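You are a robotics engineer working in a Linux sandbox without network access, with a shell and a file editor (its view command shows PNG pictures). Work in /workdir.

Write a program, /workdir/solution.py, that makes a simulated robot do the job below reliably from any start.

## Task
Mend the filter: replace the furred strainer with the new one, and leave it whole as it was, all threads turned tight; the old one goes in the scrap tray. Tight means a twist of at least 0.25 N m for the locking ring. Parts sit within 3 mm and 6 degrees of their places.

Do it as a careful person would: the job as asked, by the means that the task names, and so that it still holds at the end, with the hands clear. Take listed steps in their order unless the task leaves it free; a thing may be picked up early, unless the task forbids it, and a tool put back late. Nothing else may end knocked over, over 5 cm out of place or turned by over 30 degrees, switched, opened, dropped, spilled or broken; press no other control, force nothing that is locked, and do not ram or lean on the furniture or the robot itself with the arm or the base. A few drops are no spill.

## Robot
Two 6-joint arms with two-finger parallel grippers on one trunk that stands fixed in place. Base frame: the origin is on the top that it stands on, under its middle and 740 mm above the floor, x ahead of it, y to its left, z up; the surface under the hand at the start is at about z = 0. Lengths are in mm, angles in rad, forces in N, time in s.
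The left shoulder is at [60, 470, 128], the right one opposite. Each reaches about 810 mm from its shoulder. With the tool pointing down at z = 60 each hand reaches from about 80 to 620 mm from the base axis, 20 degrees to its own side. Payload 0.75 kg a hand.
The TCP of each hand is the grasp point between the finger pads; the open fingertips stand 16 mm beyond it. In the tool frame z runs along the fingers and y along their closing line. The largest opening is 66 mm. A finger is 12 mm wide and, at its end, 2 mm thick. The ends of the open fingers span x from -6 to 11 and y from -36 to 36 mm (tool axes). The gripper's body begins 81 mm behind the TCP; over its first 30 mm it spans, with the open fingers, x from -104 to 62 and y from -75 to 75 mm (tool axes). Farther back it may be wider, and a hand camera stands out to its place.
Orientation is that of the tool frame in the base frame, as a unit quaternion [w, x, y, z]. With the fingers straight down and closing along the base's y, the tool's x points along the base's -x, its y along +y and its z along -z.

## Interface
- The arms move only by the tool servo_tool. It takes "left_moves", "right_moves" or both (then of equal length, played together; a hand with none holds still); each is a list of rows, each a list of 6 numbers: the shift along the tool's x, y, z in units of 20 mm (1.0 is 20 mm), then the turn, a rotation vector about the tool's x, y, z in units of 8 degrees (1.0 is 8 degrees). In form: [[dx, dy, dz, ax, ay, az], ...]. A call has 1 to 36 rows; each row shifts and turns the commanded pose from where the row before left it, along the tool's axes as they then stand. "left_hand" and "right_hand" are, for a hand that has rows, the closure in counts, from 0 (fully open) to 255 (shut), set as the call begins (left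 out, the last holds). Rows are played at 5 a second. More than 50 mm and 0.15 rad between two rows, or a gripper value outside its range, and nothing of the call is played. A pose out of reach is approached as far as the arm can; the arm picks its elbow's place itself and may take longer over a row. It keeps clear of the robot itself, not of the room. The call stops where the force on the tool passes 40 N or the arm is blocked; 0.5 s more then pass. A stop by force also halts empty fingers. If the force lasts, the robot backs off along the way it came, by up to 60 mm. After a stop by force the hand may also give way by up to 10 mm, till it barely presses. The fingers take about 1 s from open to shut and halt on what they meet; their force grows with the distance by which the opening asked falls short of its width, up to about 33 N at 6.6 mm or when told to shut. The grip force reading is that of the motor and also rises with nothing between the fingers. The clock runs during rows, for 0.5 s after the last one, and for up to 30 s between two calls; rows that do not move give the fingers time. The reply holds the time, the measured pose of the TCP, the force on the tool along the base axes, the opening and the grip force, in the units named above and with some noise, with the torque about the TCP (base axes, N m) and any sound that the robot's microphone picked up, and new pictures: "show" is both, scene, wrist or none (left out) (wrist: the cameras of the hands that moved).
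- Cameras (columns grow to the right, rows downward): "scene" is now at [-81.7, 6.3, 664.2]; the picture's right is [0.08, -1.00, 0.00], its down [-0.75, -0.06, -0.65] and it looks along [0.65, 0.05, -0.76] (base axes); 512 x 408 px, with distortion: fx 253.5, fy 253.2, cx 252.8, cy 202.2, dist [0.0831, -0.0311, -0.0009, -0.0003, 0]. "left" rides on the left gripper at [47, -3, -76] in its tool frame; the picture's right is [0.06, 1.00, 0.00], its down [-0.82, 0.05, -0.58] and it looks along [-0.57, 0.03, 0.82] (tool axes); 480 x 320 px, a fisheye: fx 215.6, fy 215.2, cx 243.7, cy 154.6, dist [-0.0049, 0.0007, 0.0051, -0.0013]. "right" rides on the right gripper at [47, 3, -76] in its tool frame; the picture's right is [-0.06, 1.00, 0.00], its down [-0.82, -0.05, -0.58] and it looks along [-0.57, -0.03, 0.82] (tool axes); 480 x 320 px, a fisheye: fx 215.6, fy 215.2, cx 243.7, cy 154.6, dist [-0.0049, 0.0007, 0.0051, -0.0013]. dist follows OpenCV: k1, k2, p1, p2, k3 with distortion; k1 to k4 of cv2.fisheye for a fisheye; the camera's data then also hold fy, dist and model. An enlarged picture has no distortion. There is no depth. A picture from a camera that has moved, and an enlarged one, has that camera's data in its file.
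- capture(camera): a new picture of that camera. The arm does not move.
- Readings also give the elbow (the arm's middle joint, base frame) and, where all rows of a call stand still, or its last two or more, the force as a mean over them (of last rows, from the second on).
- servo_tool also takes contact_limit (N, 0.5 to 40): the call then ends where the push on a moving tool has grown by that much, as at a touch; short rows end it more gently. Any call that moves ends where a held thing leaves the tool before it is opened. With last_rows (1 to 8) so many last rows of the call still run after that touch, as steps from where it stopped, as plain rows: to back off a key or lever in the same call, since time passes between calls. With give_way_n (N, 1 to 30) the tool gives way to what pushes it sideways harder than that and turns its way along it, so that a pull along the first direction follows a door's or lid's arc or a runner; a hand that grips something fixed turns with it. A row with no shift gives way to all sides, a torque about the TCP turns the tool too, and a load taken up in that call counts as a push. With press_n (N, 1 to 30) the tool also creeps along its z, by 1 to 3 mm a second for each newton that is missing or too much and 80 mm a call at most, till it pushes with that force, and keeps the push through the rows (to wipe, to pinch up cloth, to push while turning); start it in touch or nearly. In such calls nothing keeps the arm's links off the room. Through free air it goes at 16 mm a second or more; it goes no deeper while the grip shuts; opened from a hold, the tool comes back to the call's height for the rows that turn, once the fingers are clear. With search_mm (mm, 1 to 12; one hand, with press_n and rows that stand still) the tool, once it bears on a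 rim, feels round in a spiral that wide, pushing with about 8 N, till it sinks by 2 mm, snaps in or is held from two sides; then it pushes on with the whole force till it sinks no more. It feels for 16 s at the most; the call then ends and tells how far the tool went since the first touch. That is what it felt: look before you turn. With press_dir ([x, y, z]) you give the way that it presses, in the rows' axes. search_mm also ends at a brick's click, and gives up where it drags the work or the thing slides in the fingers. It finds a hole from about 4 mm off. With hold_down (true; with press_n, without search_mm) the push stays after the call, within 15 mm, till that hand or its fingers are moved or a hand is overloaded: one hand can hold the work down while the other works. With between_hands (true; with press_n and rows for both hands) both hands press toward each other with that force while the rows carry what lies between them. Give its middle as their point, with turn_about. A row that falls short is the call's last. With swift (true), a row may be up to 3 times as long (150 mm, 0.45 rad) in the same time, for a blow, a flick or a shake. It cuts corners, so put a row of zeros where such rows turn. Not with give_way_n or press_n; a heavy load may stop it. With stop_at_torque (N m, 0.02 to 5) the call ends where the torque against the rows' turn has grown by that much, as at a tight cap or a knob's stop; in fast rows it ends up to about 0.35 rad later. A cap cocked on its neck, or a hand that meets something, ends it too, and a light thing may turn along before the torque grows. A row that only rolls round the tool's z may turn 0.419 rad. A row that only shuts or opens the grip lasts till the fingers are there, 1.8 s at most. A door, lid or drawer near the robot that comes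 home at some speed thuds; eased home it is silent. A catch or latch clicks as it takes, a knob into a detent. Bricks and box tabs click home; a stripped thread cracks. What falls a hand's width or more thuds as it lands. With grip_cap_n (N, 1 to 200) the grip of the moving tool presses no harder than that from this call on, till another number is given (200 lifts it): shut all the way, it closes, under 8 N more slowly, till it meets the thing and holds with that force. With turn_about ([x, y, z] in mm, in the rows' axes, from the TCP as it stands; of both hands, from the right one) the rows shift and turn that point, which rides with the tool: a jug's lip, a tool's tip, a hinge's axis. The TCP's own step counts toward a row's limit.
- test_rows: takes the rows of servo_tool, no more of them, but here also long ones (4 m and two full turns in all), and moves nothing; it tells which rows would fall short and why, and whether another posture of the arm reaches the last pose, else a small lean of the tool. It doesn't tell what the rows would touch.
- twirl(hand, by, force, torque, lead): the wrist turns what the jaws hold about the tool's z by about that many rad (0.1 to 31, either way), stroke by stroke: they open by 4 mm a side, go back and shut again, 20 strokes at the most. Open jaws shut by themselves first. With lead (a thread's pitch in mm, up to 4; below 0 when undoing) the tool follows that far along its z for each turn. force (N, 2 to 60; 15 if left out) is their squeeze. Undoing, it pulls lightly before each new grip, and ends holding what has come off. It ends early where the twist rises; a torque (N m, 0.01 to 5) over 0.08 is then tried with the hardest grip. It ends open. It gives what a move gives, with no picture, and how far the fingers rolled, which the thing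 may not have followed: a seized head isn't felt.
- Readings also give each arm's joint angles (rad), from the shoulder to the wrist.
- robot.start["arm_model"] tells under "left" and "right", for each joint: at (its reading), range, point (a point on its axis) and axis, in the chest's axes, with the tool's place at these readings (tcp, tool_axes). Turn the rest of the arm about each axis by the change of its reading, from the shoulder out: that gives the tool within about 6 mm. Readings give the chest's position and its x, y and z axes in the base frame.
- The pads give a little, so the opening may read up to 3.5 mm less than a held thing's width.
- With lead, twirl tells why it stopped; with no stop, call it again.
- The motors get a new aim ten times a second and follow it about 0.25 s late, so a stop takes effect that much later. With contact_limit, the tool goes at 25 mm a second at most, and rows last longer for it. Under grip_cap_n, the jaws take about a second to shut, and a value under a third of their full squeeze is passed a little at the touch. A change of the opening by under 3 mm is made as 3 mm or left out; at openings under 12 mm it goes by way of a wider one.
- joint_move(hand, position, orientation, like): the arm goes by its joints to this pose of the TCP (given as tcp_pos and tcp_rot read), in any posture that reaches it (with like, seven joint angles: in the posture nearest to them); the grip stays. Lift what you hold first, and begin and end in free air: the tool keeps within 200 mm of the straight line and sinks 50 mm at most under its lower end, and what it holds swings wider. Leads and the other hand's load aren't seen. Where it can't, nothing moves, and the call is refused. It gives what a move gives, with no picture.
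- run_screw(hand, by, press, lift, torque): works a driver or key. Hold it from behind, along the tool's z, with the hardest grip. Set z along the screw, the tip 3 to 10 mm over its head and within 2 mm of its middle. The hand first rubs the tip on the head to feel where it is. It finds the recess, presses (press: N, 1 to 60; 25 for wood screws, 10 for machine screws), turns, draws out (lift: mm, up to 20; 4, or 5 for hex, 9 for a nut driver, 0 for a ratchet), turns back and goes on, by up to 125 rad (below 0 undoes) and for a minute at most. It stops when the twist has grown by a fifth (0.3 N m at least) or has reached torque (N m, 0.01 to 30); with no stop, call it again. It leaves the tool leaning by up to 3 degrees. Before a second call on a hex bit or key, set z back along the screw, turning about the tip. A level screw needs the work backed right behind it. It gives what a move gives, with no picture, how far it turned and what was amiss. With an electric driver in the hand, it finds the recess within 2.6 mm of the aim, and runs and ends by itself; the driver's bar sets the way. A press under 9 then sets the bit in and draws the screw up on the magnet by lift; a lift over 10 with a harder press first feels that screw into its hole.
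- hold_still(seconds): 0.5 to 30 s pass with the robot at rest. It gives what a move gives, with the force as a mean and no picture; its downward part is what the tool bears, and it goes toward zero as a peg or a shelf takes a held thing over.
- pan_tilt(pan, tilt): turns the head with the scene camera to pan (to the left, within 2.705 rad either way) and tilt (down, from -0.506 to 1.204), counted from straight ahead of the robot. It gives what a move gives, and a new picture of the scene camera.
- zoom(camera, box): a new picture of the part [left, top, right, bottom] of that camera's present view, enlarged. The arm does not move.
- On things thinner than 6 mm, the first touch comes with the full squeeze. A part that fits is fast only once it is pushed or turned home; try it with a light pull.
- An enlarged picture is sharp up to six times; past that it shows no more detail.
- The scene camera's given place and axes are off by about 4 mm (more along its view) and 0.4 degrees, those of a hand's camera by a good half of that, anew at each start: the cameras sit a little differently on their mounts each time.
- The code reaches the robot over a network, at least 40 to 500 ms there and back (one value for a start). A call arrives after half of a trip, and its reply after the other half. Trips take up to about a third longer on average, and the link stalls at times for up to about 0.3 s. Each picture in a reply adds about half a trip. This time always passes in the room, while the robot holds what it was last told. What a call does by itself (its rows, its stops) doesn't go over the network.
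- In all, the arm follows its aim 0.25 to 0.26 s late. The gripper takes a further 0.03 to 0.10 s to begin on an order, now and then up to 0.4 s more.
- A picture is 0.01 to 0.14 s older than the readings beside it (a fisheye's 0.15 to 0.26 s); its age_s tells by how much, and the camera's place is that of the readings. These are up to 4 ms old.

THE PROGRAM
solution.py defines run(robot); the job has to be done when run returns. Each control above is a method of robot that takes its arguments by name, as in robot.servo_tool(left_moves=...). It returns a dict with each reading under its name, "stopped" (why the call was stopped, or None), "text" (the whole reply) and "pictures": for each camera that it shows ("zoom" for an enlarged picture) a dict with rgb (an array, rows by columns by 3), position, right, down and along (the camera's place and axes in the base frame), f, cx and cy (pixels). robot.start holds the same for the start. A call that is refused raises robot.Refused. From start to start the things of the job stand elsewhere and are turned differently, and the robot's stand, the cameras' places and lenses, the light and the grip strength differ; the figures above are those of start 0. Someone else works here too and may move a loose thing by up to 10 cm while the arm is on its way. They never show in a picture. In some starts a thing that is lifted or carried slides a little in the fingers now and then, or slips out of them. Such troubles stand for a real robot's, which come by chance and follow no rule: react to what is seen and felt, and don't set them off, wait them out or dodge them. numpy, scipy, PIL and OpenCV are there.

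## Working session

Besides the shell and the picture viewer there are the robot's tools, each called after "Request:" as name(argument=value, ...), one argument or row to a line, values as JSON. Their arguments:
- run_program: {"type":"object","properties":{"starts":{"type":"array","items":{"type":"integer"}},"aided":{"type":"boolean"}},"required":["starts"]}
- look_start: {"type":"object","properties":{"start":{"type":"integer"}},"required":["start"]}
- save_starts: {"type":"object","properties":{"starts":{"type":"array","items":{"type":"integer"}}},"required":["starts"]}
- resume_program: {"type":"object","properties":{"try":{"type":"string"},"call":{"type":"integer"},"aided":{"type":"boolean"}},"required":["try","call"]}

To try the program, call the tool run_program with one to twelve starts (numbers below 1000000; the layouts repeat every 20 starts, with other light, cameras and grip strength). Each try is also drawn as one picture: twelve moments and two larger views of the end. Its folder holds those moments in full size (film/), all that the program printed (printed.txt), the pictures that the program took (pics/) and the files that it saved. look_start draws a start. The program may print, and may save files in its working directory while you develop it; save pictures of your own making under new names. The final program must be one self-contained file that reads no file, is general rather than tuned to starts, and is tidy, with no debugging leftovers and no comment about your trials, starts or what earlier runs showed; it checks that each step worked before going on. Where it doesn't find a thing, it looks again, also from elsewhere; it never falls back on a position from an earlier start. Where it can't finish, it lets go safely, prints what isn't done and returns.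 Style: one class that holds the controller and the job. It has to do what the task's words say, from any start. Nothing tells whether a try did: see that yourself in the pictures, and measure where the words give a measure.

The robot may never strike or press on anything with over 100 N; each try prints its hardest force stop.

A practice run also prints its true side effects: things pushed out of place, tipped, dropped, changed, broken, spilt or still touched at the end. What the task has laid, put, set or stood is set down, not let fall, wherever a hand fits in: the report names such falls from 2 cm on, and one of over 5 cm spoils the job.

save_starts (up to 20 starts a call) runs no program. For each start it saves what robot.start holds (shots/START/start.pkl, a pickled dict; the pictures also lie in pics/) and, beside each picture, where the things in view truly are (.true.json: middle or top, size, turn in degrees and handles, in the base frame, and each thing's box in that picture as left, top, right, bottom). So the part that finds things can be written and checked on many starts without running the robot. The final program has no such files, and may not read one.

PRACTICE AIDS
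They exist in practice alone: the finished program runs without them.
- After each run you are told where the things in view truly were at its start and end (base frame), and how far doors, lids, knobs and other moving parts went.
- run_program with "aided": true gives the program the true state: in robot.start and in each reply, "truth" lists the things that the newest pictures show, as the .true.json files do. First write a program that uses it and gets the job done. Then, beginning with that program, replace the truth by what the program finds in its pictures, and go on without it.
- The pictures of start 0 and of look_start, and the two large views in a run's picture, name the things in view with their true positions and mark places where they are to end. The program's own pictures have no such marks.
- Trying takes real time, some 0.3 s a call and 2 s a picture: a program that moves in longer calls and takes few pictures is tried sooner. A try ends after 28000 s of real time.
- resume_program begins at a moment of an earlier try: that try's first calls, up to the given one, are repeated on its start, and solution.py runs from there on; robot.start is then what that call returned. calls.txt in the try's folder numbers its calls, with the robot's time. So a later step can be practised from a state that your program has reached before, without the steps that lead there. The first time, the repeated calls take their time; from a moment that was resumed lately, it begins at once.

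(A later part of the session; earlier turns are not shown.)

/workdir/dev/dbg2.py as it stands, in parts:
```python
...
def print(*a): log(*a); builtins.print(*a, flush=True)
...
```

```bash
cd /workdir && for r in runs/042_start*/ runs/041_start*/; do echo $r; grep -E "rise|lower" $r/log.txt | awk '/rise/{print} ' | cut -c1-100 | tr '\n' ';'; echo; done
```

```text
runs/042_start74/
[17]   surprise 1.42 ;[19]   surprise 4.89 ;[21]   surprise 2.5 ;[24]   surprise 7.92 ;[26]   surprise 3.67 ;[28]   surprise 0.86 ;[33]   surprise 0.77 ;[40]   surprise 1.16 ;[49]   surprise 0.57 ;[56]   surprise 0.45 ;[62]   surprise 1.28 ;[69]   surprise 1.33 ;[76]   surprise 0.28 ;[82]   surprise 0.65 ;[90]   surprise 0.57 ;[97]   surprise 1.26 ;[99] rise 0.57 [  2.9   3.3 -15.7] ;[101] rise 2.19 [ -1.7  -1.  -14.9] ;[105]   surprise 11.75 ;[109] rise 0.32 [  3.7   3.9 -16.3] ;[111] rise 12.53 [-0.5 -1.2 -3.6] ;[118]   surprise 5.37 ;[121]   surprise 1.6 ;[123]   surprise 2.96 ;[125]   surprise 2.75 ;[154]   surprise 8.46 ;[156]   surprise 11.4 ;[158]   surprise 9.81 ;[190]   surprise 1.34 ;[192]   surprise 2.65 ;[194]   surprise 3.26 ;[248]   surprise 1.21 ;[269]   surprise 6.2 ;[297]   surprise 1.11 ;[312]   surprise 3.75 ;[333]   surprise 5.93 ;[384]   surprise 2.19 ;[387]   surprise 2.24 ;[390]   surprise 5.58 ;[392]   surprise 2.67 ;[394]   surprise 1.19 ;[401]   surprise 0.96 ;[409]   surprise 1.74 ;[417]   surprise 0.51 ;[426]   surprise 0.62 ;[434]   surprise 1.08 ;[442]   surprise 0.74 ;[450]   surprise 0.55 ;[460]   surprise 0.35 ;[468]   surprise 0.56 ;[480]   surprise 0.24 ;[500]   surprise 0.62 ;[520]   surprise 1.88 ;
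runs/042_start75/
[17]   surprise 1.85 ;[19]   surprise 11.15 ;[21]   surprise 11.42 ;[24]   surprise 14.15 ;[25]   surprise 0.24 ;[27]   surprise 3.3 ;[29]   surprise 1.76 ;[34]   surprise 2.3 ;[41]   surprise 0.82 ;[47]   surprise 0.71 ;[53]   surprise 0.07 ;[59]   surprise 0.28 ;[65]   surprise 0.33 ;[72]   surprise 0.85 ;[78]   surprise 0.44 ;[84]   surprise 0.73 ;[90]   surprise 0.46 ;[96]   surprise 1.19 ;[98] rise 0.38 [  1.8  -5.9 -13.9] ;[100] rise -0.07 [ -0.6  -0.4 -12. ] ;[104]   surprise 6.66 ;[107] rise 0.13 [ 1.5 -3.3 -9.9] ;[109] rise 0.02 [  1.   -4.6 -10. ] ;[113]   surprise 9.28 ;[118] rise 0.35 [ -0.2  -3.6 -12.3] ;[120] rise 11.44 [-0.5 -0.3 -1.7] ;[127]   surprise 10.92 ;[130]   surprise 1.53 ;[132]   surprise 10.07 ;[134]   surprise 9.39 ;[162]   surprise 5.21 ;[164]   surprise 6.21 ;[166]   surprise 8.45 ;[204]   surprise 1.61 ;[206]   surprise 5.07 ;[208]   surprise 1.48 ;[210]   surprise 2.72 ;[212]   surprise 3.43 ;[274]   surprise 0.82 ;[291]   surprise 2.11 ;[313]   surprise 1.07 ;[326]   surprise 1.65 ;[347]   surprise 1.44 ;[398]   surprise 0.76 ;[401]   surprise 2.33 ;[404]   surprise 1.35 ;[406]   surprise 2.31 ;[408]   surprise 1.6 ;[412]   surprise 3.54 ;[421]   surprise 1.65 ;[429]   surprise 0.37 ;[437]   surprise 0.21 ;[445]   surprise 0.54 ;[453]   surprise 0.27 ;[461]   surprise 0.57 ;[470]   surprise 1.35 ;[478]   surprise 0.77 ;[486]   surprise 0.82 ;[497]   surprise 0.33 ;[516]   surprise 0.46 ;[536]   surprise 0.66 ;
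runs/042_start76/
[17]   surprise 2.2 ;[19]   surprise 0.16 ;[21]   surprise 1.64 ;[24]   surprise 2.51 ;[26]   surprise 1.69 ;[28]   surprise 0.72 ;[33]   surprise 1.89 ;[44]   surprise 1.76 ;[50]   surprise 0.79 ;[56]   surprise 0.27 ;[62]   surprise 2.49 ;[69]   surprise 0.67 ;[75]   surprise 0.65 ;[81]   surprise 1.11 ;[88]   surprise 1.04 ;[97]   surprise 0.48 ;[99] rise 0.28 [  1.5  -4.8 -13.7] ;[101] rise 2.48 [  2.7  -0.4 -10.2] ;[105]   surprise 7.64 ;[108] rise 0.36 [  0.7  -4.5 -13.4] ;[110] rise 13.28 [-0.5  1.6 -3.4] ;[121]   surprise 2.36 ;[124]   surprise 1.62 ;[126]   surprise 1.0 ;[128]   surprise 0.9 ;[156]   surprise 3.79 ;[158]   surprise 1.54 ;[160]   surprise 0.63 ;[192]   surprise 4.31 ;[194]   surprise 1.62 ;[196]   surprise 4.36 ;[198]   surprise 1.51 ;[200]   surprise 1.7 ;[257]   surprise 0.53 ;[278]   surprise 1.66 ;[302]   surprise 1.49 ;[317]   surprise 1.38 ;[338]   surprise 2.18 ;[389]   surprise 0.75 ;[392]   surprise 2.47 ;[395]   surprise 5.78 ;[397]   surprise 2.24 ;[399]   surprise 1.27 ;[403]   surprise 0.5 ;[412]   surprise 0.27 ;[420]   surprise 0.59 ;[428]   surprise 1.12 ;[436]   surprise 0.86 ;[444]   surprise 0.25 ;[452]   surprise 0.51 ;[460]   surprise 0.75 ;[468]   surprise 0.29 ;[480]   surprise 0.59 ;[500]   surprise 0.69 ;[520]   surprise 0.4 ;[535]   surprise 0.97 ;
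runs/042_start77/
[17]   surprise 3.32 ;[19]   surprise 1.37 ;[21]   surprise 2.61 ;[24]   surprise 3.77 ;[26]   surprise 3.8 ;[28]   surprise 0.94 ;[33]   surprise 0.79 ;[41]   surprise 0.19 ;[47]   surprise 0.47 ;[53]   surprise 0.29 ;[59]   surprise 0.32 ;[65]   surprise 0.44 ;[71]   surprise 0.25 ;[77]   surprise 0.2 ;[83]   surprise 0.5 ;[89]   surprise 0.21 ;[91] rise -0.04 [  2.3  -4.8 -14.8] ;[93] rise 0.89 [  1.7  -1.6 -12.2] ;[97]   surprise 17.3 ;[100] rise 0.59 [ -0.1  -0.1 -11.2] ;[102] rise 9.64 [-1.2  1.9 -3.4] ;[109]   surprise 7.89 ;[112]   surprise 1.19 ;[114]   surprise 0.96 ;[116]   surprise 0.49 ;[146]   surprise 1.35 ;[148]   surprise 1.5 ;[150]   surprise 1.92 ;[183]   surprise 2.21 ;[185]   surprise 3.05 ;[187]   surprise 2.22 ;[189]   surprise 2.29 ;[191]   surprise 2.69 ;[248]   surprise 0.13 ;[265]   surprise 0.34 ;[287]   surprise 0.75 ;[301]   surprise 1.08 ;[323]   surprise 0.09 ;[372]   surprise 0.21 ;[375]   surprise 0.57 ;[378]   surprise 3.41 ;[380]   surprise 5.42 ;[382]   surprise 0.98 ;[386]   surprise 1.47 ;[395]   surprise 1.5 ;[403]   surprise 0.17 ;[411]   surprise 0.28 ;[419]   surprise 0.18 ;[427]   surprise 0.33 ;[435]   surprise 0.08 ;[443]   surprise 0.13 ;[451]   surprise 0.14 ;[459]   surprise 0.21 ;[479]   surprise 0.28 ;[499]   surprise 0.2 ;[516]   surprise 0.82 ;
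runs/042_start78/
[17]   surprise 1.54 ;[19]   surprise 3.84 ;[21]   surprise 2.21 ;[24]   surprise 5.79 ;[26]   surprise 3.24 ;[28]   surprise 0.45 ;[32]   surprise 2.42 ;[42]   surprise 0.48 ;[49]   surprise 1.2 ;[55]   surprise 0.4 ;[61]   surprise 0.34 ;[67]   surprise 0.54 ;[75]   surprise 0.58 ;[81]   surprise 0.26 ;[87]   surprise 0.9 ;[93]   surprise 0.43 ;[95] rise 0.44 [  2.5  -4.8 -12. ] ;[97] rise -0.25 [  0.    0.6 -13.6] ;[101]   surprise 8.32 ;[104] rise 0.24 [ 1.3 -4.2 -7.1] ;[106] rise 14.64 [ 0.4  1.1 -2.7] ;[118]   surprise 2.26 ;[121]   surprise 2.43 ;[123]   surprise 5.46 ;[125]   surprise 4.24 ;[155]   surprise 3.35 ;[157]   surprise 7.16 ;[159]   surprise 2.96 ;[191]   surprise 0.5 ;[193]   surprise 1.3 ;[195]   surprise 1.53 ;[197]   surprise 2.21 ;[199]   surprise 3.34 ;[257]   surprise 3.05 ;[275]   surprise 3.22 ;[297]   surprise 0.38 ;[315]   surprise 1.75 ;[338]   surprise 4.8 ;[390]   surprise 2.86 ;[393]   surprise 0.69 ;[396]   surprise 1.15 ;[398]   surprise 1.21 ;[400]   surprise 1.92 ;[405]   surprise 2.09 ;[414]   surprise 0.61 ;[424]   surprise 0.34 ;[432]   surprise 0.52 ;[440]   surprise 0.73 ;[448]   surprise 0.75 ;[456]   surprise 0.53 ;[464]   surprise 1.5 ;[475]   surprise 0.45 ;[487]   surprise 0.15 ;[507]   surprise 0.59 ;[522]   surprise 0.99 ;
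runs/042_start79/
[17]   surprise 15.68 ;[19]   surprise 6.14 ;[21]   surprise 1.49 ;[24]   surprise 2.04 ;[26]   surprise 3.52 ;[28]   surprise 2.06 ;[32]   surprise 1.69 ;[39]   surprise 0.51 ;[46]   surprise 0.07 ;[55]   surprise 0.1 ;[61]   surprise 0.11 ;[67]   surprise 0.59 ;[74]   surprise 0.41 ;[80]   surprise 0.34 ;[86]   surprise 0.11 ;[92]   surprise 0.44 ;[94] rise -0.2 [  3.5  -5.7 -11.2] ;[96] rise -0.27 [  3.4  -0.6 -12.7] ;[100]   surprise 16.19 ;[103] rise 0.11 [ -1.5  -0.3 -10. ] ;[105] rise 13.49 [-1.4  0.2 -2. ] ;[112]   surprise 14.12 ;[115]   surprise 1.8 ;[117]   surprise 1.07 ;[119]   surprise 0.58 ;[150]   surprise 1.56 ;[152]   surprise 6.48 ;[154]   surprise 2.7 ;[187]   surprise 1.54 ;[189]   surprise 5.58 ;[191]   surprise 2.32 ;[193]   surprise 0.93 ;[195]   surprise 1.6 ;[251]   surprise 0.77 ;[275]   surprise 2.24 ;[298]   surprise 1.21 ;[314]   surprise 0.42 ;[335]   surprise 0.24 ;[386]   surprise 0.35 ;[389]   surprise 3.33 ;[392]   surprise 1.02 ;[394]   surprise 3.61 ;[396]   surprise 2.22 ;[402]   surprise 1.81 ;[411]   surprise 0.9 ;[419]   surprise 1.88 ;[427]   surprise 0.58 ;[435]   surprise 0.22 ;[443]   surprise 0.12 ;[451]   surprise 0.37 ;[459]   surprise 0.83 ;[467]   surprise 1.17 ;[480]   surprise 2.26 ;[500]   surprise 0.89 ;[520]   surprise 1.35 ;
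runs/042_start80/
[17]   surprise 3.45 ;[19]   surprise 3.28 ;[21]   surprise 2.2 ;[24]   surprise 3.38 ;[26]   surprise 2.3 ;[28]   surprise 1.07 ;[32]   surprise 0.17 ;[39]   surprise 2.13 ;[45]   surprise 1.39 ;[52]   surprise 0.28 ;[58]   surprise 1.01 ;[64]   surprise 0.22 ;[70]   surprise 1.07 ;[76]   surprise 0.21 ;[82]   surprise 1.18 ;[88]   surprise 1.22 ;[92] rise 0.17 [  3.6   4.1 -12.5] ;[94] rise 2.67 [ -0.2   2.7 -13.4] ;[98]   surprise 12.33 ;[101] rise 0.12 [  1.7   1.9 -10.8] ;[103] rise 12.89 [-0.4 -0.2 -2.7] ;[114]   surprise 5.0 ;[117]   surprise 1.32 ;[119]   surprise 4.46 ;[121]   surprise 4.22 ;[150]   surprise 3.63 ;[152]   surprise 2.08 ;[154]   surprise 5.03 ;[183]   surprise 0.31 ;[185]   surprise 0.86 ;[187]   surprise 0.16 ;[225]   surprise 2.63 ;[227]   surprise 0.4 ;[249]   surprise 1.48 ;[268]   surprise 1.04 ;[291]   surprise 1.75 ;[308]   surprise 1.23 ;[329]   surprise 1.27 ;[383]   surprise 0.88 ;[386]   surprise 1.93 ;[389]   surprise 1.26 ;[391]   surprise 2.59 ;[393]   surprise 3.19 ;[397]   surprise 0.96 ;[406]   surprise 1.14 ;[417]   surprise 0.56 ;[425]   surprise 0.42 ;[433]   surprise 0.46 ;[441]   surprise 0.41 ;[449]   surprise 0.3 ;[458]   surprise 1.28 ;[466]   surprise 0.28 ;[478]   surprise 0.36 ;[503]   surprise 0.35 ;[517]   surprise 0.31 ;
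runs/042_start81/
[17]   surprise 1.57 ;[19]   surprise 0.52 ;[21]   surprise 0.88 ;[24]   surprise 3.07 ;[26]   surprise 2.05 ;[28]   surprise 1.09 ;[32]   surprise 0.26 ;[43]   surprise 0.71 ;[50]   surprise 0.99 ;[56]   surprise 0.43 ;[62]   surprise 3.18 ;[69]   surprise 0.31 ;[76]   surprise 0.97 ;[82]   surprise 1.0 ;[88]   surprise 0.56 ;[95]   surprise 0.19 ;[97] rise 0.34 [  2.5   2.5 -14.1] ;[99] rise 0.38 [ -2.4   1.8 -13.4] ;[103]   surprise 6.86 ;[107] rise -0.1 [  4.7   4.6 -12. ] ;[109] rise 13.11 [-0.6 -0.5 -2.1] ;[119]   surprise 6.89 ;[122]   surprise 1.3 ;[124]   surprise 0.34 ;[126]   surprise 0.29 ;[151]   surprise 0.98 ;[153]   surprise 1.06 ;[155]   surprise 0.23 ;[185]   surprise 4.08 ;[187]   surprise 2.75 ;[189]   surprise 0.76 ;[219]   surprise 0.24 ;[221]   surprise 0.16 ;[223]   surprise 0.17 ;[260]   surprise 3.61 ;[262]   surprise 0.13 ;[288]   surprise 1.91 ;[312]   surprise 1.65 ;[335]   surprise 0.87 ;[354]   surprise 1.01 ;[377]   surprise 0.74 ;[427]   surprise 0.37 ;[474]   surprise 11.59 ;[530]   surprise 8.06 ;[533]   surprise 1.02 ;[536]   surprise 3.26 ;[538]   surprise 2.1 ;[540]   surprise 1.4 ;[544]   surprise 1.55 ;[553]   surprise 0.91 ;[561]   surprise 0.62 ;[569]   surprise 0.23 ;[578]   surprise 0.28 ;[586]   surprise 0.77 ;[595]   surprise 0.15 ;[603]   surprise 0.2 ;[611]   surprise 0.57 ;[623]   surprise 0.93 ;[643]   surprise 0.18 ;[662]   surprise 1.0 ;
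runs/042_start82/
[17]   surprise 1.01 ;[19]   surprise 1.18 ;[21]   surprise 0.5 ;[24]   surprise 2.03 ;[26]   surprise 0.54 ;[28]   surprise 0.19 ;[32]   surprise 0.13 ;[40]   surprise 0.31 ;[48]   surprise 1.96 ;[55]   surprise 0.74 ;[61]   surprise 0.51 ;[69]   surprise 0.18 ;[76]   surprise 0.26 ;[82]   surprise 0.3 ;[88]   surprise 0.68 ;[96]   surprise 0.55 ;[99] rise 0.23 [  3.3  -5.2 -11.4] ;[101] rise -0.85 [  1.7   0.5 -14.1] ;[105]   surprise 10.14 ;[108] rise -0.14 [ 3.4 -6.4 -5.9] ;[110] rise 12.15 [-0.5 -0.2 -3. ] ;[121]   surprise 2.69 ;[124]   surprise 1.61 ;[126]   surprise 1.32 ;[128]   surprise 0.51 ;[157]   surprise 1.67 ;[159]   surprise 2.27 ;[161]   surprise 2.95 ;[195]   surprise 7.22 ;[197]   surprise 1.7 ;[199]   surprise 0.79 ;[201]   surprise 0.46 ;[203]   surprise 0.1 ;[257]   surprise 2.01 ;[277]   surprise 1.09 ;[302]   surprise 0.47 ;[315]   surprise 0.58 ;[336]   surprise 3.17 ;[388]   surprise 0.67 ;[391]   surprise 1.61 ;[394]   surprise 1.32 ;[396]   surprise 1.1 ;[398]   surprise 0.51 ;[402]   surprise 1.71 ;[411]   surprise 0.55 ;[419]   surprise 0.4 ;[427]   surprise 0.41 ;[435]   surprise 0.46 ;[443]   surprise 0.32 ;[452]   surprise 0.9 ;[462]   surprise 0.29 ;[470]   surprise 0.17 ;[482]   surprise 0.2 ;[502]   surprise 0.53 ;[524]   surprise 1.74 ;
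runs/042_start83/
[17]   surprise 2.32 ;[19]   surprise 1.51 ;[21]   surprise 0.97 ;[24]   surprise 3.0 ;[26]   surprise 5.58 ;[28]   surprise 1.2 ;[32]   surprise 0.36 ;[39]   surprise 1.31 ;[45]   surprise 0.15 ;[53]   surprise 0.2 ;[61]   surprise 0.61 ;[67]   surprise 0.94 ;[73]   surprise 1.22 ;[79]   surprise 1.66 ;[93]   surprise 0.06 ;[102]   surprise 0.33 ;[104] rise -0.01 [  4.8  -7.9 -11.7] ;[106] rise -0.81 [  0.5   0.2 -12.7] ;[110]   surprise 10.1 ;[114] rise -0.05 [  2.1  -5.3 -10.9] ;[116] rise 11.55 [ 0.3  0.6 -2.2] ;[127]   surprise 2.91 ;[130]   surprise 1.58 ;[132]   surprise 15.61 ;[134]   surprise 13.04 ;[170]   surprise 2.45 ;[172]   surprise 10.07 ;[174]   surprise 8.35 ;[205]   surprise 3.31 ;[207]   surprise 1.47 ;[209]   surprise 2.54 ;[211]   surprise 1.26 ;[213]   surprise 0.9 ;[269]   surprise 0.53 ;[285]   surprise 3.55 ;[309]   surprise 2.73 ;[323]   surprise 2.62 ;[345]   surprise 3.4 ;[398]   surprise 2.52 ;[401]   surprise 0.65 ;[404]   surprise 1.44 ;[406]   surprise 2.94 ;[408]   surprise 1.43 ;[414]   surprise 2.08 ;[424]   surprise 0.88 ;[432]   surprise 0.68 ;[442]   surprise 0.67 ;[453]   surprise 0.52 ;[465]   surprise 0.13 ;[474]   surprise 0.7 ;[482]   surprise 1.67 ;[490]   surprise 1.29 ;[507]   surprise 1.65 ;[527]   surprise 0.17 ;[547]   surprise 0.21 ;[557]   surprise 0.88 ;
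runs/042_start84/
[17]   surprise 2.17 ;[19]   surprise 0.87 ;[21]   surprise 2.27 ;[24]   surprise 1.0 ;[26]   surprise 0.76 ;[28]   surprise 0.39 ;[33]   surprise 0.31 ;[41]   surprise 1.12 ;[48]   surprise 0.56 ;[56]   surprise 0.62 ;[66]   surprise 0.12 ;[72]   surprise 0.13 ;[79]   surprise 0.94 ;[85]   surprise 0.65 ;[93]   surprise 0.46 ;[100]   surprise 0.09 ;[103] rise 0.72 [ 0.7 -1.8 -8.9] ;[105] rise 2.07 [ -1.5   1.3 -13.6] ;[109]   surprise 12.81 ;[113] rise 0.24 [ 2.1 -5.1 -7.4] ;[115] rise 10.61 [ 0.  -1.  -2.3] ;[125]   surprise 3.34 ;[128]   surprise 1.48 ;[130]   surprise 2.15 ;[132]   surprise 1.0 ;[163]   surprise 0.51 ;[165]   surprise 0.55 ;[167]   surprise 0.44 ;[204]   surprise 3.63 ;[206]   surprise 0.88 ;[208]   surprise 2.25 ;[210]   surprise 2.18 ;[212]   surprise 2.04 ;[265]   surprise 1.01 ;[282]   surprise 0.27 ;[306]   surprise 0.2 ;[320]   surprise 0.4 ;[344]   surprise 1.19 ;[398]   surprise 0.26 ;[401]   surprise 0.86 ;[404]   surprise 1.17 ;[406]   surprise 1.15 ;[408]   surprise 0.68 ;[414]   surprise 0.44 ;[422]   surprise 0.28 ;[432]   surprise 0.11 ;[440]   surprise 0.43 ;[448]   surprise 0.4 ;[456]   surprise 0.45 ;[464]   surprise 0.1 ;[472]   surprise 0.14 ;[480]   surprise 0.19 ;[492]   surprise 0.29 ;[515]   surprise 0.43 ;[532]   surprise 0.23 ;
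runs/042_start85/
[17]   surprise 1.03 ;[19]   surprise 1.63 ;[21]   surprise 1.59 ;[24]   surprise 2.04 ;[26]   surprise 0.68 ;[28]   surprise 0.91 ;[33]   surprise 1.31 ;[42]   surprise 0.91 ;[48]   surprise 0.36 ;[54]   surprise 0.11 ;[60]   surprise 1.42 ;[68]   surprise 0.42 ;[77]   surprise 0.9 ;[84]   surprise 0.42 ;[92]   surprise 0.39 ;[98]   surprise 0.16 ;[100] rise 0.56 [  3.3   5.3 -14.8] ;[102] rise 1.49 [ -1.5   3.5 -15.3] ;[106]   surprise 17.85 ;[109] rise 0.66 [  1.3   2.9 -13.5] ;[111] rise 12.32 [ 0.3 -1.8 -4. ] ;[120]   surprise 6.24 ;[123]   surprise 3.95 ;[125]   surprise 1.75 ;[127]   surprise 1.02 ;[163]   surprise 5.33 ;[165]   surprise 1.05 ;[167]   surprise 0.75 ;[195]   surprise 1.09 ;[197]   surprise 1.44 ;[199]   surprise 1.29 ;[238]   surprise 1.5 ;[240]   surprise 0.79 ;[261]   surprise 3.7 ;[277]   surprise 1.72 ;[300]   surprise 0.11 ;[314]   surprise 1.11 ;[338]   surprise 0.18 ;[390]   surprise 0.18 ;[393]   surprise 0.76 ;[396]   surprise 2.06 ;[398]   surprise 1.47 ;[400]   surprise 0.49 ;[405]   surprise 0.72 ;[416]   surprise 0.51 ;[424]   surprise 0.17 ;[432]   surprise 0.07 ;[440]   surprise 0.46 ;[449]   surprise 0.16 ;[457]   surprise 0.24 ;[465]   surprise 0.35 ;[473]   surprise 0.13 ;[485]   surprise 0.99 ;[508]   surprise 0.4 ;[525]   surprise 0.14 ;
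< truncated lines 25-28 >
...e 1.69 ;[369]   surprise 1.14 ;[421]   surprise 1.2 ;[424]   surprise 0.94 ;[427]   surprise 1.49 ;[429]   surprise 1.86 ;[431]   surprise 0.68 ;[435]   surprise 0.83 ;[444]   surprise 1.37 ;[452]   surprise 0.46 ;[460]   surprise 1.83 ;[471]   surprise 0.24 ;[479]   surprise 1.66 ;[488]   surprise 0.71 ;[496]   surprise 2.11 ;[507]   surprise 0.47 ;[520]   surprise 0.24 ;[540]   surprise 1.29 ;[560]   surprise 0.25 ;
runs/041_start64/
[17]   surprise 2.84 ;[19]   surprise 2.48 ;[21]   surprise 0.34 ;[24]   surprise 0.97 ;[26]   surprise 1.17 ;[28]   surprise 0.96 ;[33]   surprise 0.47 ;[42]   surprise 0.94 ;[48]   surprise 0.76 ;[56]   surprise 0.15 ;[62]   surprise 0.67 ;[68]   surprise 0.3 ;[74]   surprise 0.4 ;[80]   surprise 0.38 ;[86]   surprise 1.21 ;[92]   surprise 0.39 ;[94] rise 0.13 [  2.5  -3.5 -12.5] ;[96] rise 0.86 [ 0.7 -0.3 -9.8] ;[100]   surprise 8.15 ;[103] rise 0.06 [ 3.4 -4.6 -7.5] ;[105] rise 11.5 [-0.8  0.7 -3. ] ;[111]   surprise 1.77 ;[114]   surprise 1.55 ;[116]   surprise 0.68 ;[118]   surprise 0.17 ;[148]   surprise 1.38 ;[150]   surprise 2.61 ;[152]   surprise 1.03 ;[182]   surprise 4.23 ;[184]   surprise 2.26 ;[186]   surprise 1.73 ;[188]   surprise 0.73 ;[190]   surprise 0.9 ;[249]   surprise 0.2 ;[264]   surprise 0.58 ;[288]   surprise 0.38 ;[301]   surprise 0.99 ;[323]   surprise 0.79 ;[375]   surprise 0.21 ;[378]   surprise 2.18 ;[381]   surprise 1.37 ;[383]   surprise 3.57 ;[385]   surprise 0.95 ;[390]   surprise 1.02 ;[400]   surprise 0.71 ;[408]   surprise 0.17 ;[417]   surprise 0.71 ;[428]   surprise 0.4 ;[437]   surprise 0.94 ;[445]   surprise 0.47 ;[455]   surprise 0.84 ;[463]   surprise 0.12 ;[477]   surprise 0.29 ;[497]   surprise 0.05 ;[517]   surprise 0.96 ;[526]   surprise 0.69 ;
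runs/041_start65/
[17]   surprise 1.11 ;[19]   surprise 1.74 ;[21]   surprise 0.99 ;[24]   surprise 1.52 ;[26]   surprise 1.07 ;[28]   surprise 0.28 ;[33]   surprise 0.37 ;[41]   surprise 0.33 ;[48]   surprise 0.7 ;[59]   surprise 0.88 ;[66]   surprise 0.63 ;[73]   surprise 0.36 ;[80]   surprise 0.19 ;[86]   surprise 0.27 ;[92]   surprise 0.71 ;[98]   surprise 0.57 ;[100] rise -0.04 [  1.4   3.5 -14.1] ;[102] rise 1.75 [  0.    0.9 -17.3] ;[106]   surprise 13.48 ;[109] rise 0.31 [  1.8   4.7 -10.3] ;[111] rise 13.61 [ 0.3 -0.9 -3.2] ;[117]   surprise 3.99 ;[120]   surprise 0.56 ;[122]   surprise 0.09 ;[124]   surprise 0.29 ;[153]   surprise 1.25 ;[155]   surprise 0.59 ;[157]   surprise 0.98 ;[183]   surprise 0.22 ;[185]   surprise 0.27 ;[187]   surprise 0.6 ;[223]   surprise 1.23 ;[225]   surprise 0.83 ;[245]   surprise 3.63 ;[266]   surprise 0.4 ;[289]   surprise 0.47 ;[303]   surprise 0.99 ;[326]   surprise 0.62 ;[377]   surprise 0.53 ;[380]   surprise 0.91 ;[383]   surprise 1.5 ;[385]   surprise 0.6 ;[387]   surprise 0.25 ;[392]   surprise 0.59 ;[401]   surprise 0.69 ;[410]   surprise 0.28 ;[418]   surprise 0.58 ;[426]   surprise 0.17 ;[434]   surprise 0.53 ;[442]   surprise 0.35 ;[452]   surprise 0.45 ;[460]   surprise 0.3 ;[472]   surprise 0.37 ;[492]   surprise 0.24 ;[508]   surprise 0.34 ;
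runs/041_start66/
[17]   surprise 3.14 ;[19]   surprise 3.74 ;[21]   surprise 3.44 ;[24]   surprise 9.73 ;[26]   surprise 6.75 ;[28]   surprise 2.02 ;[32]   surprise 1.72 ;[39]   surprise 1.56 ;[45]   surprise 0.42 ;[51]   surprise 0.24 ;[57]   surprise 0.05 ;[63]   surprise 0.31 ;[69]   surprise 0.49 ;[75]   surprise 0.09 ;[81]   surprise 0.28 ;[87]   surprise 0.12 ;[89] rise 0.44 [  3.8   7.2 -12.2] ;[91] rise 0.33 [ -1.   -2.3 -16.2] ;[95]   surprise 3.78 ;[98] rise 0.12 [  1.6   2.7 -11. ] ;[100] rise 13.68 [ 0.1 -2.4 -4.4] ;[106]   surprise 9.15 ;[109]   surprise 4.43 ;[111]   surprise 8.71 ;[113]   surprise 4.08 ;[139]   surprise 0.68 ;[141]   surprise 13.89 ;[143]   surprise 13.72 ;[169]   surprise 1.05 ;[171]   surprise 8.75 ;[173]   surprise 6.36 ;[207]   surprise 0.61 ;[209]   surprise 1.61 ;[230]   surprise 7.88 ;[246]   surprise 1.58 ;[272]   surprise 8.43 ;[285]   surprise 3.49 ;[307]   surprise 1.27 ;[358]   surprise 1.72 ;[361]   surprise 0.29 ;[364]   surprise 3.78 ;[366]   surprise 8.69 ;[368]   surprise 1.04 ;[372]   surprise 2.29 ;[381]   surprise 1.61 ;[389]   surprise 0.08 ;[397]   surprise 0.24 ;[407]   surprise 0.15 ;[415]   surprise 0.26 ;[423]   surprise 0.23 ;[431]   surprise 0.56 ;[439]   surprise 0.91 ;[452]   surprise 0.21 ;[472]   surprise 0.45 ;[488]   surprise 0.8 ;
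runs/041_start67/
[17]   surprise 5.53 ;[19]   surprise 3.82 ;[21]   surprise 0.33 ;[24]   surprise 2.61 ;[26]   surprise 0.12 ;[28]   surprise 1.16 ;[33]   surprise 1.52 ;[39]   surprise 0.16 ;[45]   surprise 0.14 ;[51]   surprise 0.31 ;[57]   surprise 0.46 ;[63]   surprise 0.35 ;[69]   surprise 0.54 ;[75]   surprise 0.29 ;[81]   surprise 0.32 ;[87]   surprise 0.36 ;[90] rise -0.2 [  3.5   4.9 -11.9] ;[92] rise 0.35 [-1.1 -0.2 -8.5] ;[96]   surprise 8.94 ;[100] rise 0.11 [ 2.7  5.6 -7. ] ;[102] rise 12.14 [ 0.7  0.  -2.6] ;[108]   surprise 2.79 ;[111]   surprise 0.83 ;[113]   surprise 3.67 ;[115]   surprise 1.26 ;[142]   surprise 7.98 ;[144]   surprise 0.94 ;[146]   surprise 0.67 ;[174]   surprise 0.09 ;[176]   surprise 1.89 ;[178]   surprise 0.73 ;[212]   surprise 3.25 ;[214]   surprise 1.19 ;[236]   surprise 4.81 ;[252]   surprise 0.55 ;[275]   surprise 1.62 ;[289]   surprise 1.57 ;[312]   surprise 0.33 ;[366]   surprise 1.78 ;[369]   surprise 2.85 ;[372]   surprise 4.93 ;[374]   surprise 2.38 ;[376]   surprise 0.73 ;[381]   surprise 0.43 ;[391]   surprise 1.47 ;[400]   surprise 0.7 ;[409]   surprise 0.21 ;[417]   surprise 0.37 ;[425]   surprise 0.55 ;[433]   surprise 0.39 ;[441]   surprise 0.1 ;[449]   surprise 0.43 ;[461]   surprise 0.4 ;[481]   surprise 0.2 ;[497]   surprise 0.41 ;
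runs/041_start68/
[17]   surprise 6.79 ;[19]   surprise 5.65 ;[21]   surprise 1.59 ;[24]   surprise 0.68 ;[26]   surprise 0.35 ;[28]   surprise 0.28 ;[33]   surprise 0.38 ;[40]   surprise 1.41 ;[47]   surprise 0.79 ;[53]   surprise 0.8 ;[59]   surprise 0.53 ;[65]   surprise 0.66 ;[71]   surprise 0.82 ;[78]   surprise 0.9 ;[86]   surprise 0.47 ;[96]   surprise 1.03 ;[103]   surprise 0.46 ;[105] rise 0.03 [  0.3   5.2 -15.9] ;[107] rise 0.67 [ -0.9  -2.6 -17.8] ;[111]   surprise 13.26 ;[114] rise 0.18 [ -1.3   0.9 -10. ] ;[116] rise 8.6 [ 0.7 -3.7 -3.6] ;[122]   surprise 8.91 ;[125]   surprise 4.0 ;[127]   surprise 2.22 ;[129]   surprise 0.36 ;[158]   surprise 2.91 ;[160]   surprise 1.35 ;[162]   surprise 0.2 ;[192]   surprise 0.38 ;[194]   surprise 0.81 ;[196]   surprise 0.45 ;[232]   surprise 1.14 ;[234]   surprise 0.29 ;[257]   surprise 0.96 ;[280]   surprise 0.68 ;[305]   surprise 0.23 ;[318]   surprise 1.18 ;[340]   surprise 0.76 ;[392]   surprise 0.62 ;[395]   surprise 1.58 ;[398]   surprise 5.28 ;[400]   surprise 1.69 ;[402]   surprise 0.72 ;[407]   surprise 0.07 ;[416]   surprise 0.33 ;[424]   surprise 0.34 ;[432]   surprise 0.38 ;[440]   surprise 0.39 ;[448]   surprise 0.43 ;[456]   surprise 0.01 ;[464]   surprise 0.28 ;[472]   surprise 0.26 ;[480]   surprise 0.22 ;[492]   surprise 0.57 ;[511]   surprise 0.08 ;[530]   surprise 0.3 ;[549]   surprise 0.74 ;[556]   surprise 0.43 ;
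runs/041_start69/
[17]   surprise 2.97 ;[19]   surprise 4.71 ;[21]   surprise 3.87 ;[24]   surprise 4.8 ;[26]   surprise 1.34 ;[28]   surprise 1.13 ;[34]   surprise 1.82 ;[43]   surprise 0.22 ;[49]   surprise 0.54 ;[55]   surprise 0.09 ;[61]   surprise 0.54 ;[67]   surprise 0.51 ;[74]   surprise 0.54 ;[80]   surprise 3.52 ;[89]   surprise 0.51 ;[96]   surprise 0.89 ;[102]   surprise 0.82 ;[104] rise -0.03 [  1.   -6.4 -14.8] ;[106] rise 0.8 [ 2.6 -3.  -8.7] ;[110]   surprise 18.36 ;[114] rise 0.22 [  2.5  -4.9 -14.8] ;[116] rise 10.25 [-1.  -0.3 -2.7] ;[122]   surprise 9.07 ;[125]   surprise 1.24 ;[127]   surprise 0.63 ;[129]   surprise 0.35 ;[158]   surprise 1.12 ;[160]   surprise 1.15 ;[162]   surprise 0.18 ;[191]   surprise 0.85 ;[193]   surprise 0.69 ;[195]   surprise 0.95 ;[197]   surprise 0.38 ;[199]   surprise 0.24 ;[253]   surprise 2.24 ;[272]   surprise 0.31 ;[297]   surprise 0.34 ;[311]   surprise 0.11 ;[333]   surprise 0.47 ;[382]   surprise 0.2 ;[385]   surprise 0.47 ;[388]   surprise 0.3 ;[390]   surprise 0.71 ;[392]   surprise 0.28 ;[396]   surprise 0.36 ;[405]   surprise 2.15 ;[414]   surprise 0.18 ;[427]   surprise 0.31 ;[436]   surprise 0.16 ;[444]   surprise 0.27 ;[452]   surprise 0.23 ;[460]   surprise 1.06 ;[468]   surprise 0.81 ;[479]   surprise 0.04 ;[499]   surprise 0.53 ;[522]   surprise 0.15 ;[542]   surprise 0.32 ;[560]   surprise 0.14 ;
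runs/041_start70/
[17]   surprise 1.36 ;[19]   surprise 1.67 ;[21]   surprise 2.32 ;[24]   surprise 4.9 ;[26]   surprise 0.5 ;[28]   surprise 1.02 ;[34]   surprise 0.82 ;[41]   surprise 2.18 ;[47]   surprise 2.25 ;[57]   surprise 0.6 ;[66]   surprise 0.48 ;[73]   surprise 0.38 ;[79]   surprise 2.63 ;[87]   surprise 2.23 ;[93]   surprise 0.88 ;[101]   surprise 0.21 ;[103] rise 0.29 [  4.6   5.5 -14.3] ;[105] rise 1.88 [ -2.    0.4 -15.9] ;[109]   surprise 20.57 ;[112] rise 0.24 [ -0.7   0.6 -11.6] ;[114] rise 11.25 [-1.5 -4.8 -4.3] ;[120]   surprise 9.14 ;[123]   surprise 4.06 ;[125]   surprise 1.97 ;[127]   surprise 0.74 ;[155]   surprise 4.26 ;[157]   surprise 3.28 ;[159]   surprise 0.99 ;[185]   surprise 0.18 ;[187]   surprise 1.43 ;[189]   surprise 0.52 ;[224]   surprise 0.92 ;[226]   surprise 1.66 ;[248]   surprise 1.7 ;[265]   surprise 3.46 ;[288]   surprise 1.96 ;[302]   surprise 1.33 ;[324]   surprise 0.19 ;[376]   surprise 0.36 ;[379]   surprise 1.83 ;[382]   surprise 4.58 ;[384]   surprise 0.34 ;[386]   surprise 2.1 ;[391]   surprise 0.61 ;[402]   surprise 1.14 ;[411]   surprise 1.39 ;[419]   surprise 0.25 ;[427]   surprise 0.7 ;[435]   surprise 0.98 ;[445]   surprise 0.35 ;[453]   surprise 1.02 ;[463]   surprise 0.48 ;[475]   surprise 0.56 ;[498]   surprise 0.49 ;[516]   surprise 0.47 ;
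runs/041_start71/
[17]   surprise 1.38 ;[19]   surprise 2.11 ;[21]   surprise 0.96 ;[24]   surprise 13.44 ;[26]   surprise 3.68 ;[28]   surprise 1.06 ;[33]   surprise 1.56 ;[40]   surprise 1.22 ;[46]   surprise 0.29 ;[52]   surprise 0.94 ;[58]   surprise 0.97 ;[64]   surprise 0.6 ;[72]   surprise 1.13 ;[78]   surprise 0.37 ;[85]   surprise 0.57 ;[91]   surprise 0.63 ;[93] rise -0.06 [  2.1  -3.5 -13.9] ;[95] rise 2.76 [  1.4   0.7 -14.1] ;[99]   surprise 24.49 ;[102] rise 0.13 [ -1.2  -0.3 -11.2] ;[104] rise 13.5 [ 0.8 -0.2 -3.5] ;[110]   surprise 6.64 ;[113]   surprise 2.19 ;[115]   surprise 7.43 ;[117]   surprise 2.74 ;[144]   surprise 3.69 ;[146]   surprise 4.1 ;[148]   surprise 4.81 ;[177]   surprise 3.19 ;[179]   surprise 3.94 ;[181]   surprise 3.72 ;[183]   surprise 5.67 ;[185]   surprise 4.58 ;[238]   surprise 1.32 ;[258]   surprise 1.75 ;[285]   surprise 0.3 ;[299]   surprise 4.4 ;[320]   surprise 3.98 ;[371]   surprise 3.85 ;[374]   surprise 0.31 ;[377]   surprise 2.71 ;[379]   surprise 1.78 ;[381]   surprise 1.98 ;[387]   surprise 1.47 ;[396]   surprise 0.79 ;[404]   surprise 0.28 ;[412]   surprise 0.76 ;[420]   surprise 0.85 ;[428]   surprise 0.45 ;[436]   surprise 0.3 ;[444]   surprise 0.56 ;[452]   surprise 0.89 ;[464]   surprise 0.2 ;[484]   surprise 0.32 ;[504]   surprise 0.28 ;[511]   surprise 1.08 ;
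runs/041_start72/
[17]   surprise 2.0 ;[19]   surprise 5.71 ;[21]   surprise 5.74 ;[24]   surprise 2.87 ;[26]   surprise 21.18 ;[28]   surprise 3.75 ;[32]   surprise 1.65 ;[39]   surprise 2.37 ;[45]   surprise 1.92 ;[52]   surprise 1.77 ;[58]   surprise 0.23 ;[65]   surprise 2.48 ;[71]   surprise 2.82 ;[77]   surprise 2.21 ;[84]   surprise 1.06 ;[90]   surprise 1.2 ;[96]   surprise 0.85 ;[102] rise -0.16 [ 1.2  2.5 -7.1] ;[104] rise 2.21 [ -2.7  -0.7 -10.6] ;[108]   surprise 23.91 ;[114] rise 0.03 [  0.9   4.8 -13.1] ;[116] rise 11.78 [-1.7 -3.7 -3. ] ;[122]   surprise 11.17 ;[125]   surprise 3.67 ;[127]   surprise 42.0 ;[128]   surprise 0.28 ;[130]   surprise 9.01 ;[163]   surprise 10.18 ;[165]   surprise 46.54 ;[166]   surprise 1.04 ;[168]   surprise 8.18 ;[197]   surprise 2.89 ;[199]   surprise 23.34 ;[201]   surprise 19.26 ;[235]   surprise 3.62 ;[237]   surprise 0.81 ;[259]   surprise 7.16 ;[278]   surprise 2.03 ;[302]   surprise 5.97 ;[317]   surprise 6.83 ;[339]   surprise 3.11 ;[392]   surprise 0.99 ;[395]   surprise 1.68 ;[398]   surprise 3.94 ;[400]   surprise 2.63 ;[402]   surprise 2.82 ;[406]   surprise 1.84 ;[415]   surprise 1.73 ;[425]   surprise 1.05 ;[433]   surprise 1.41 ;[441]   surprise 1.14 ;[449]   surprise 1.53 ;[457]   surprise 4.0 ;[466]   surprise 2.7 ;[474]   surprise 5.01 ;[484]   surprise 0.82 ;[495]   surprise 3.15 ;[514]   surprise 1.07 ;[537]   surprise 0.93 ;[551]   surprise 0.28 ;
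runs/041_start73/
[17]   surprise 2.19 ;[19]   surprise 0.54 ;[21]   surprise 0.69 ;[24]   surprise 0.96 ;[26]   surprise 0.98 ;[28]   surprise 0.46 ;[32]   surprise 0.65 ;[39]   surprise 0.13 ;[45]   surprise 0.18 ;[54]   surprise 0.55 ;[61]   surprise 0.1 ;[68]   surprise 0.15 ;[74]   surprise 0.14 ;[81]   surprise 0.2 ;[87]   surprise 0.99 ;[93]   surprise 0.38 ;[95] rise 0.21 [  3.6  -5.7 -17.1] ;[97] rise 2.03 [  0.7  -1.6 -14.4] ;[101]   surprise 23.49 ;[106] rise 0.15 [  2.5  -6.2 -14.6] ;[108] rise 11.41 [ 0.4  0.9 -2.3] ;[114]   surprise 2.41 ;[117]   surprise 1.03 ;[119]   surprise 0.95 ;[121]   surprise 0.61 ;[149]   surprise 1.99 ;[151]   surprise 0.69 ;[153]   surprise 0.66 ;[183]   surprise 1.25 ;[185]   surprise 0.89 ;[187]   surprise 1.35 ;[189]   surprise 0.67 ;[191]   surprise 1.46 ;[245]   surprise 1.2 ;[263]   surprise 0.53 ;[286]   surprise 0.63 ;[304]   surprise 0.27 ;[328]   surprise 0.16 ;[378]   surprise 0.2 ;[381]   surprise 0.55 ;[384]   surprise 0.53 ;[386]   surprise 1.25 ;[388]   surprise 0.68 ;[392]   surprise 0.94 ;[401]   surprise 0.17 ;[409]   surprise 0.31 ;[418]   surprise 0.38 ;[427]   surprise 0.83 ;[435]   surprise 1.69 ;[443]   surprise 0.68 ;[451]   surprise 0.82 ;[459]   surprise 0.97 ;[471]   surprise 0.55 ;[494]   surprise 0.11 ;[510]   surprise 0.72 ;
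```

```bash
cd /workdir; cat dev/x38.py; ls -d runs/038* runs/037*; for r in runs/042_start7[4-9]; do grep -A7 -E "\] rise (8|9|1[0-9])" $r/log.txt | grep -E "\] (rise|lower)" | cut -c1-80; echo; done
```

```text
def ring(d):
    t = d.truth['locking ring']; u = d.truth['inlet filter head']
    return '%s/%s/%s' % (t['foot_top_z'][0], t['yaw'], u['foot_top_z'][0])
def try_bowl(d, hand, rises):
    name = 'bowl'; part = PARTS[name]; foot = d.head(part.seat)
    d.guide[hand] = grip_frame(0.35)
    d.go(hand, d.station(hand, foot + UP * (part.grip + 8)), step=12)
    foot = d.whereabouts(hand, name)
    d.settle(hand, foot + UP * part.grip, 1.0)
    d.jaws(hand, True); out = []
    z0 = d.point(hand)[2]; p = d.point(hand)
    for rise in rises:
        d.go(hand, d.station(hand, p + UP * rise), free=False)
        out.append('%.0f:%.0fN %s' % (d.point(hand)[2] - z0, d.force(hand)[2], ring(d)))
        if d.force(hand)[2] < -24: break
    d.go(hand, d.station(hand, p + UP * 4), free=False, step=4)
    d.go(hand, d.station(hand, p), free=False)
    d.release(hand)
    d.go(hand, d.station(hand, d.head(170)), step=12)
    return out
def run(robot):
    d = D.restore(robot, '036_start6/c2'); d.reading = robot.start; hand = d.active
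    for t in robot.start['truth']: d.truth[t['name']] = t
    for mode in (1, None, 3, -1) * 5:
        try:
            low, high = d.reach_for_ring(hand)
            d.grip_ring(hand, 0.0, low)
            height = d.point(hand)[2]; a = ring(d)
            d.swing(hand, low, high, height + 5 - d.ring_place()[2], free=False, stop_at_torque=JAM_TWIST)
            rise = d.point(hand)[2] - height; b = ring(d)
            if mode is not None: d.go(hand, d.station(hand, d.head(height + mode), high), free=False)
            c = ring(d) + ' %.1fN' % d.force(hand)[2]
            d.relax(hand); e = ring(d); d.jaws(hand, False); f = ring(d)
            d.leave_ring(hand, high); g = ring(d)
            print(mode, 'rise %.1f' % rise, a, b, c, e, f, g, '|', *try_bowl(d, hand, (3, 7, 12, 16)))
        except RuntimeError as e:
            print(mode, 'trouble', e); d.withdraw(hand)
    d.tighten()
    print('weight', *try_bowl(d, hand, (2, 4, 6, 8, 10, 12, 14)))
runs/037_start6
runs/038_start6
[111] rise 12.53 [-0.5 -1.2 -3.6] 
[112] lower 73.32 [-0.23  0.22  0.5 ] [1.2 0.4 1.1] 
[113] lower 70.82 [-0.1   0.06  1.89] [-1.3 -2.2  5.9] 

[120] rise 11.44 [-0.5 -0.3 -1.7] 
[121] lower 70.77 [-0.53  1.97  0.73] [-0.6 -0.3  2.5] 
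[122] lower 68.27 [-0.79  1.87  0.56] [-1.9  2.7  5.6] 

[110] rise 13.28 [-0.5  1.6 -3.4] 
[111] lower 74.3 [1.93 1.74 0.65] [-0.3 -4.1 -1.9] 
[112] lower 71.8 [ 1.31  1.94 -1.08] [-3.2  9.1  1.1] 
[113] lower 69.3 [ 1.35  2.04 -0.6 ] [-1.2 -1.7  0.9] 
[114] lower 66.8 [ 0.89  3.03 -2.3 ] [-2.   7.6  5.5] 
[115] lower 64.3 [0.89 3.05 0.19] [-4.3 16.1  3.9] 
[116] lower 61.8 [0.88 2.88 2.63] [-7.1 13.  15. ] 

[102] rise 9.64 [-1.2  1.9 -3.4] 
[103] lower 69.44 [-0.81  1.06  2.36] [-0.8 -2.  -0.2] 
[104] lower 66.94 [-0.17  1.23 -0.87] [-2.8  2.3  5.7] 

[106] rise 14.64 [ 0.4  1.1 -2.7] 
[107] lower 75.67 [ 0.09 -0.41  0.76] [-3.3  4.2 -0.2] 
[108] lower 73.17 [-0.24  2.29 -4.13] [ 0.3 -0.6  1.1] 
[109] lower 70.67 [ 0.52 -0.27  1.15] [-2.3  5.4 -0.5] 
[110] lower 68.17 [-1.11  0.22 -1.1 ] [ 0.4 -0.2  0.8] 
[111] lower 65.67 [-0.91  0.32 -1.58] [ 0.1 -0.7  1.8] 
[112] lower 63.17 [-0.68  0.54  0.41] [-3.9  7.5  1.4] 
[113] lower 60.67 [-0.59  0.53  2.82] [-3.6  3.   6.9] 

[105] rise 13.49 [-1.4  0.2 -2. ] 
[106] lower 74.89 [-0.38  2.14 -0.28] [-0.1 -0.7  3.6] 
[107] lower 72.39 [-0.43  2.25  0.17] [-2.4  1.9  5.6] 
```

```bash
cd /workdir && cat > dev/x49.py <<'E'
import numpy as np
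from scipy.spatial.transform import Rotation
def run(robot):
    r = robot.start; hand = 'left'
    def show(tag, r):
        T = {t['name']: t for t in r.get('truth') or []}
        s = ''
        for n in ('locking ring', 'inlet filter head', 'filter bowl'):
            if n in T: s += ' | %s %s yaw %s tilt %s' % (n[:7], T[n]['centre'], T[n]['yaw'], T[n]['tilt'])
        print(tag, r[hand + '_tcp_pos'], r[hand + '_contact_force'], r[hand + '_opening'], s, 'STOP' if r.get('stopped') else '')
    r = robot.capture(camera='scene'); r = robot.hold_still(seconds=0.5)
    show('begin', r)
    for i in range(14):
        w, x, y, z = r[hand + '_tcp_rot']
        R = Rotation.from_quat([x, y, z, w]).as_matrix()
        d = R.T @ [0, 0, -1.0] / 20
        r = robot.servo_tool(**{hand + '_moves': [[*map(float, d), 0, 0, 0]]})
        show(i, r)
        if r['stopped']: print(r['text'][:400]); break
E
cp dev/x49.py solution.py
```

```text
(no output)
```

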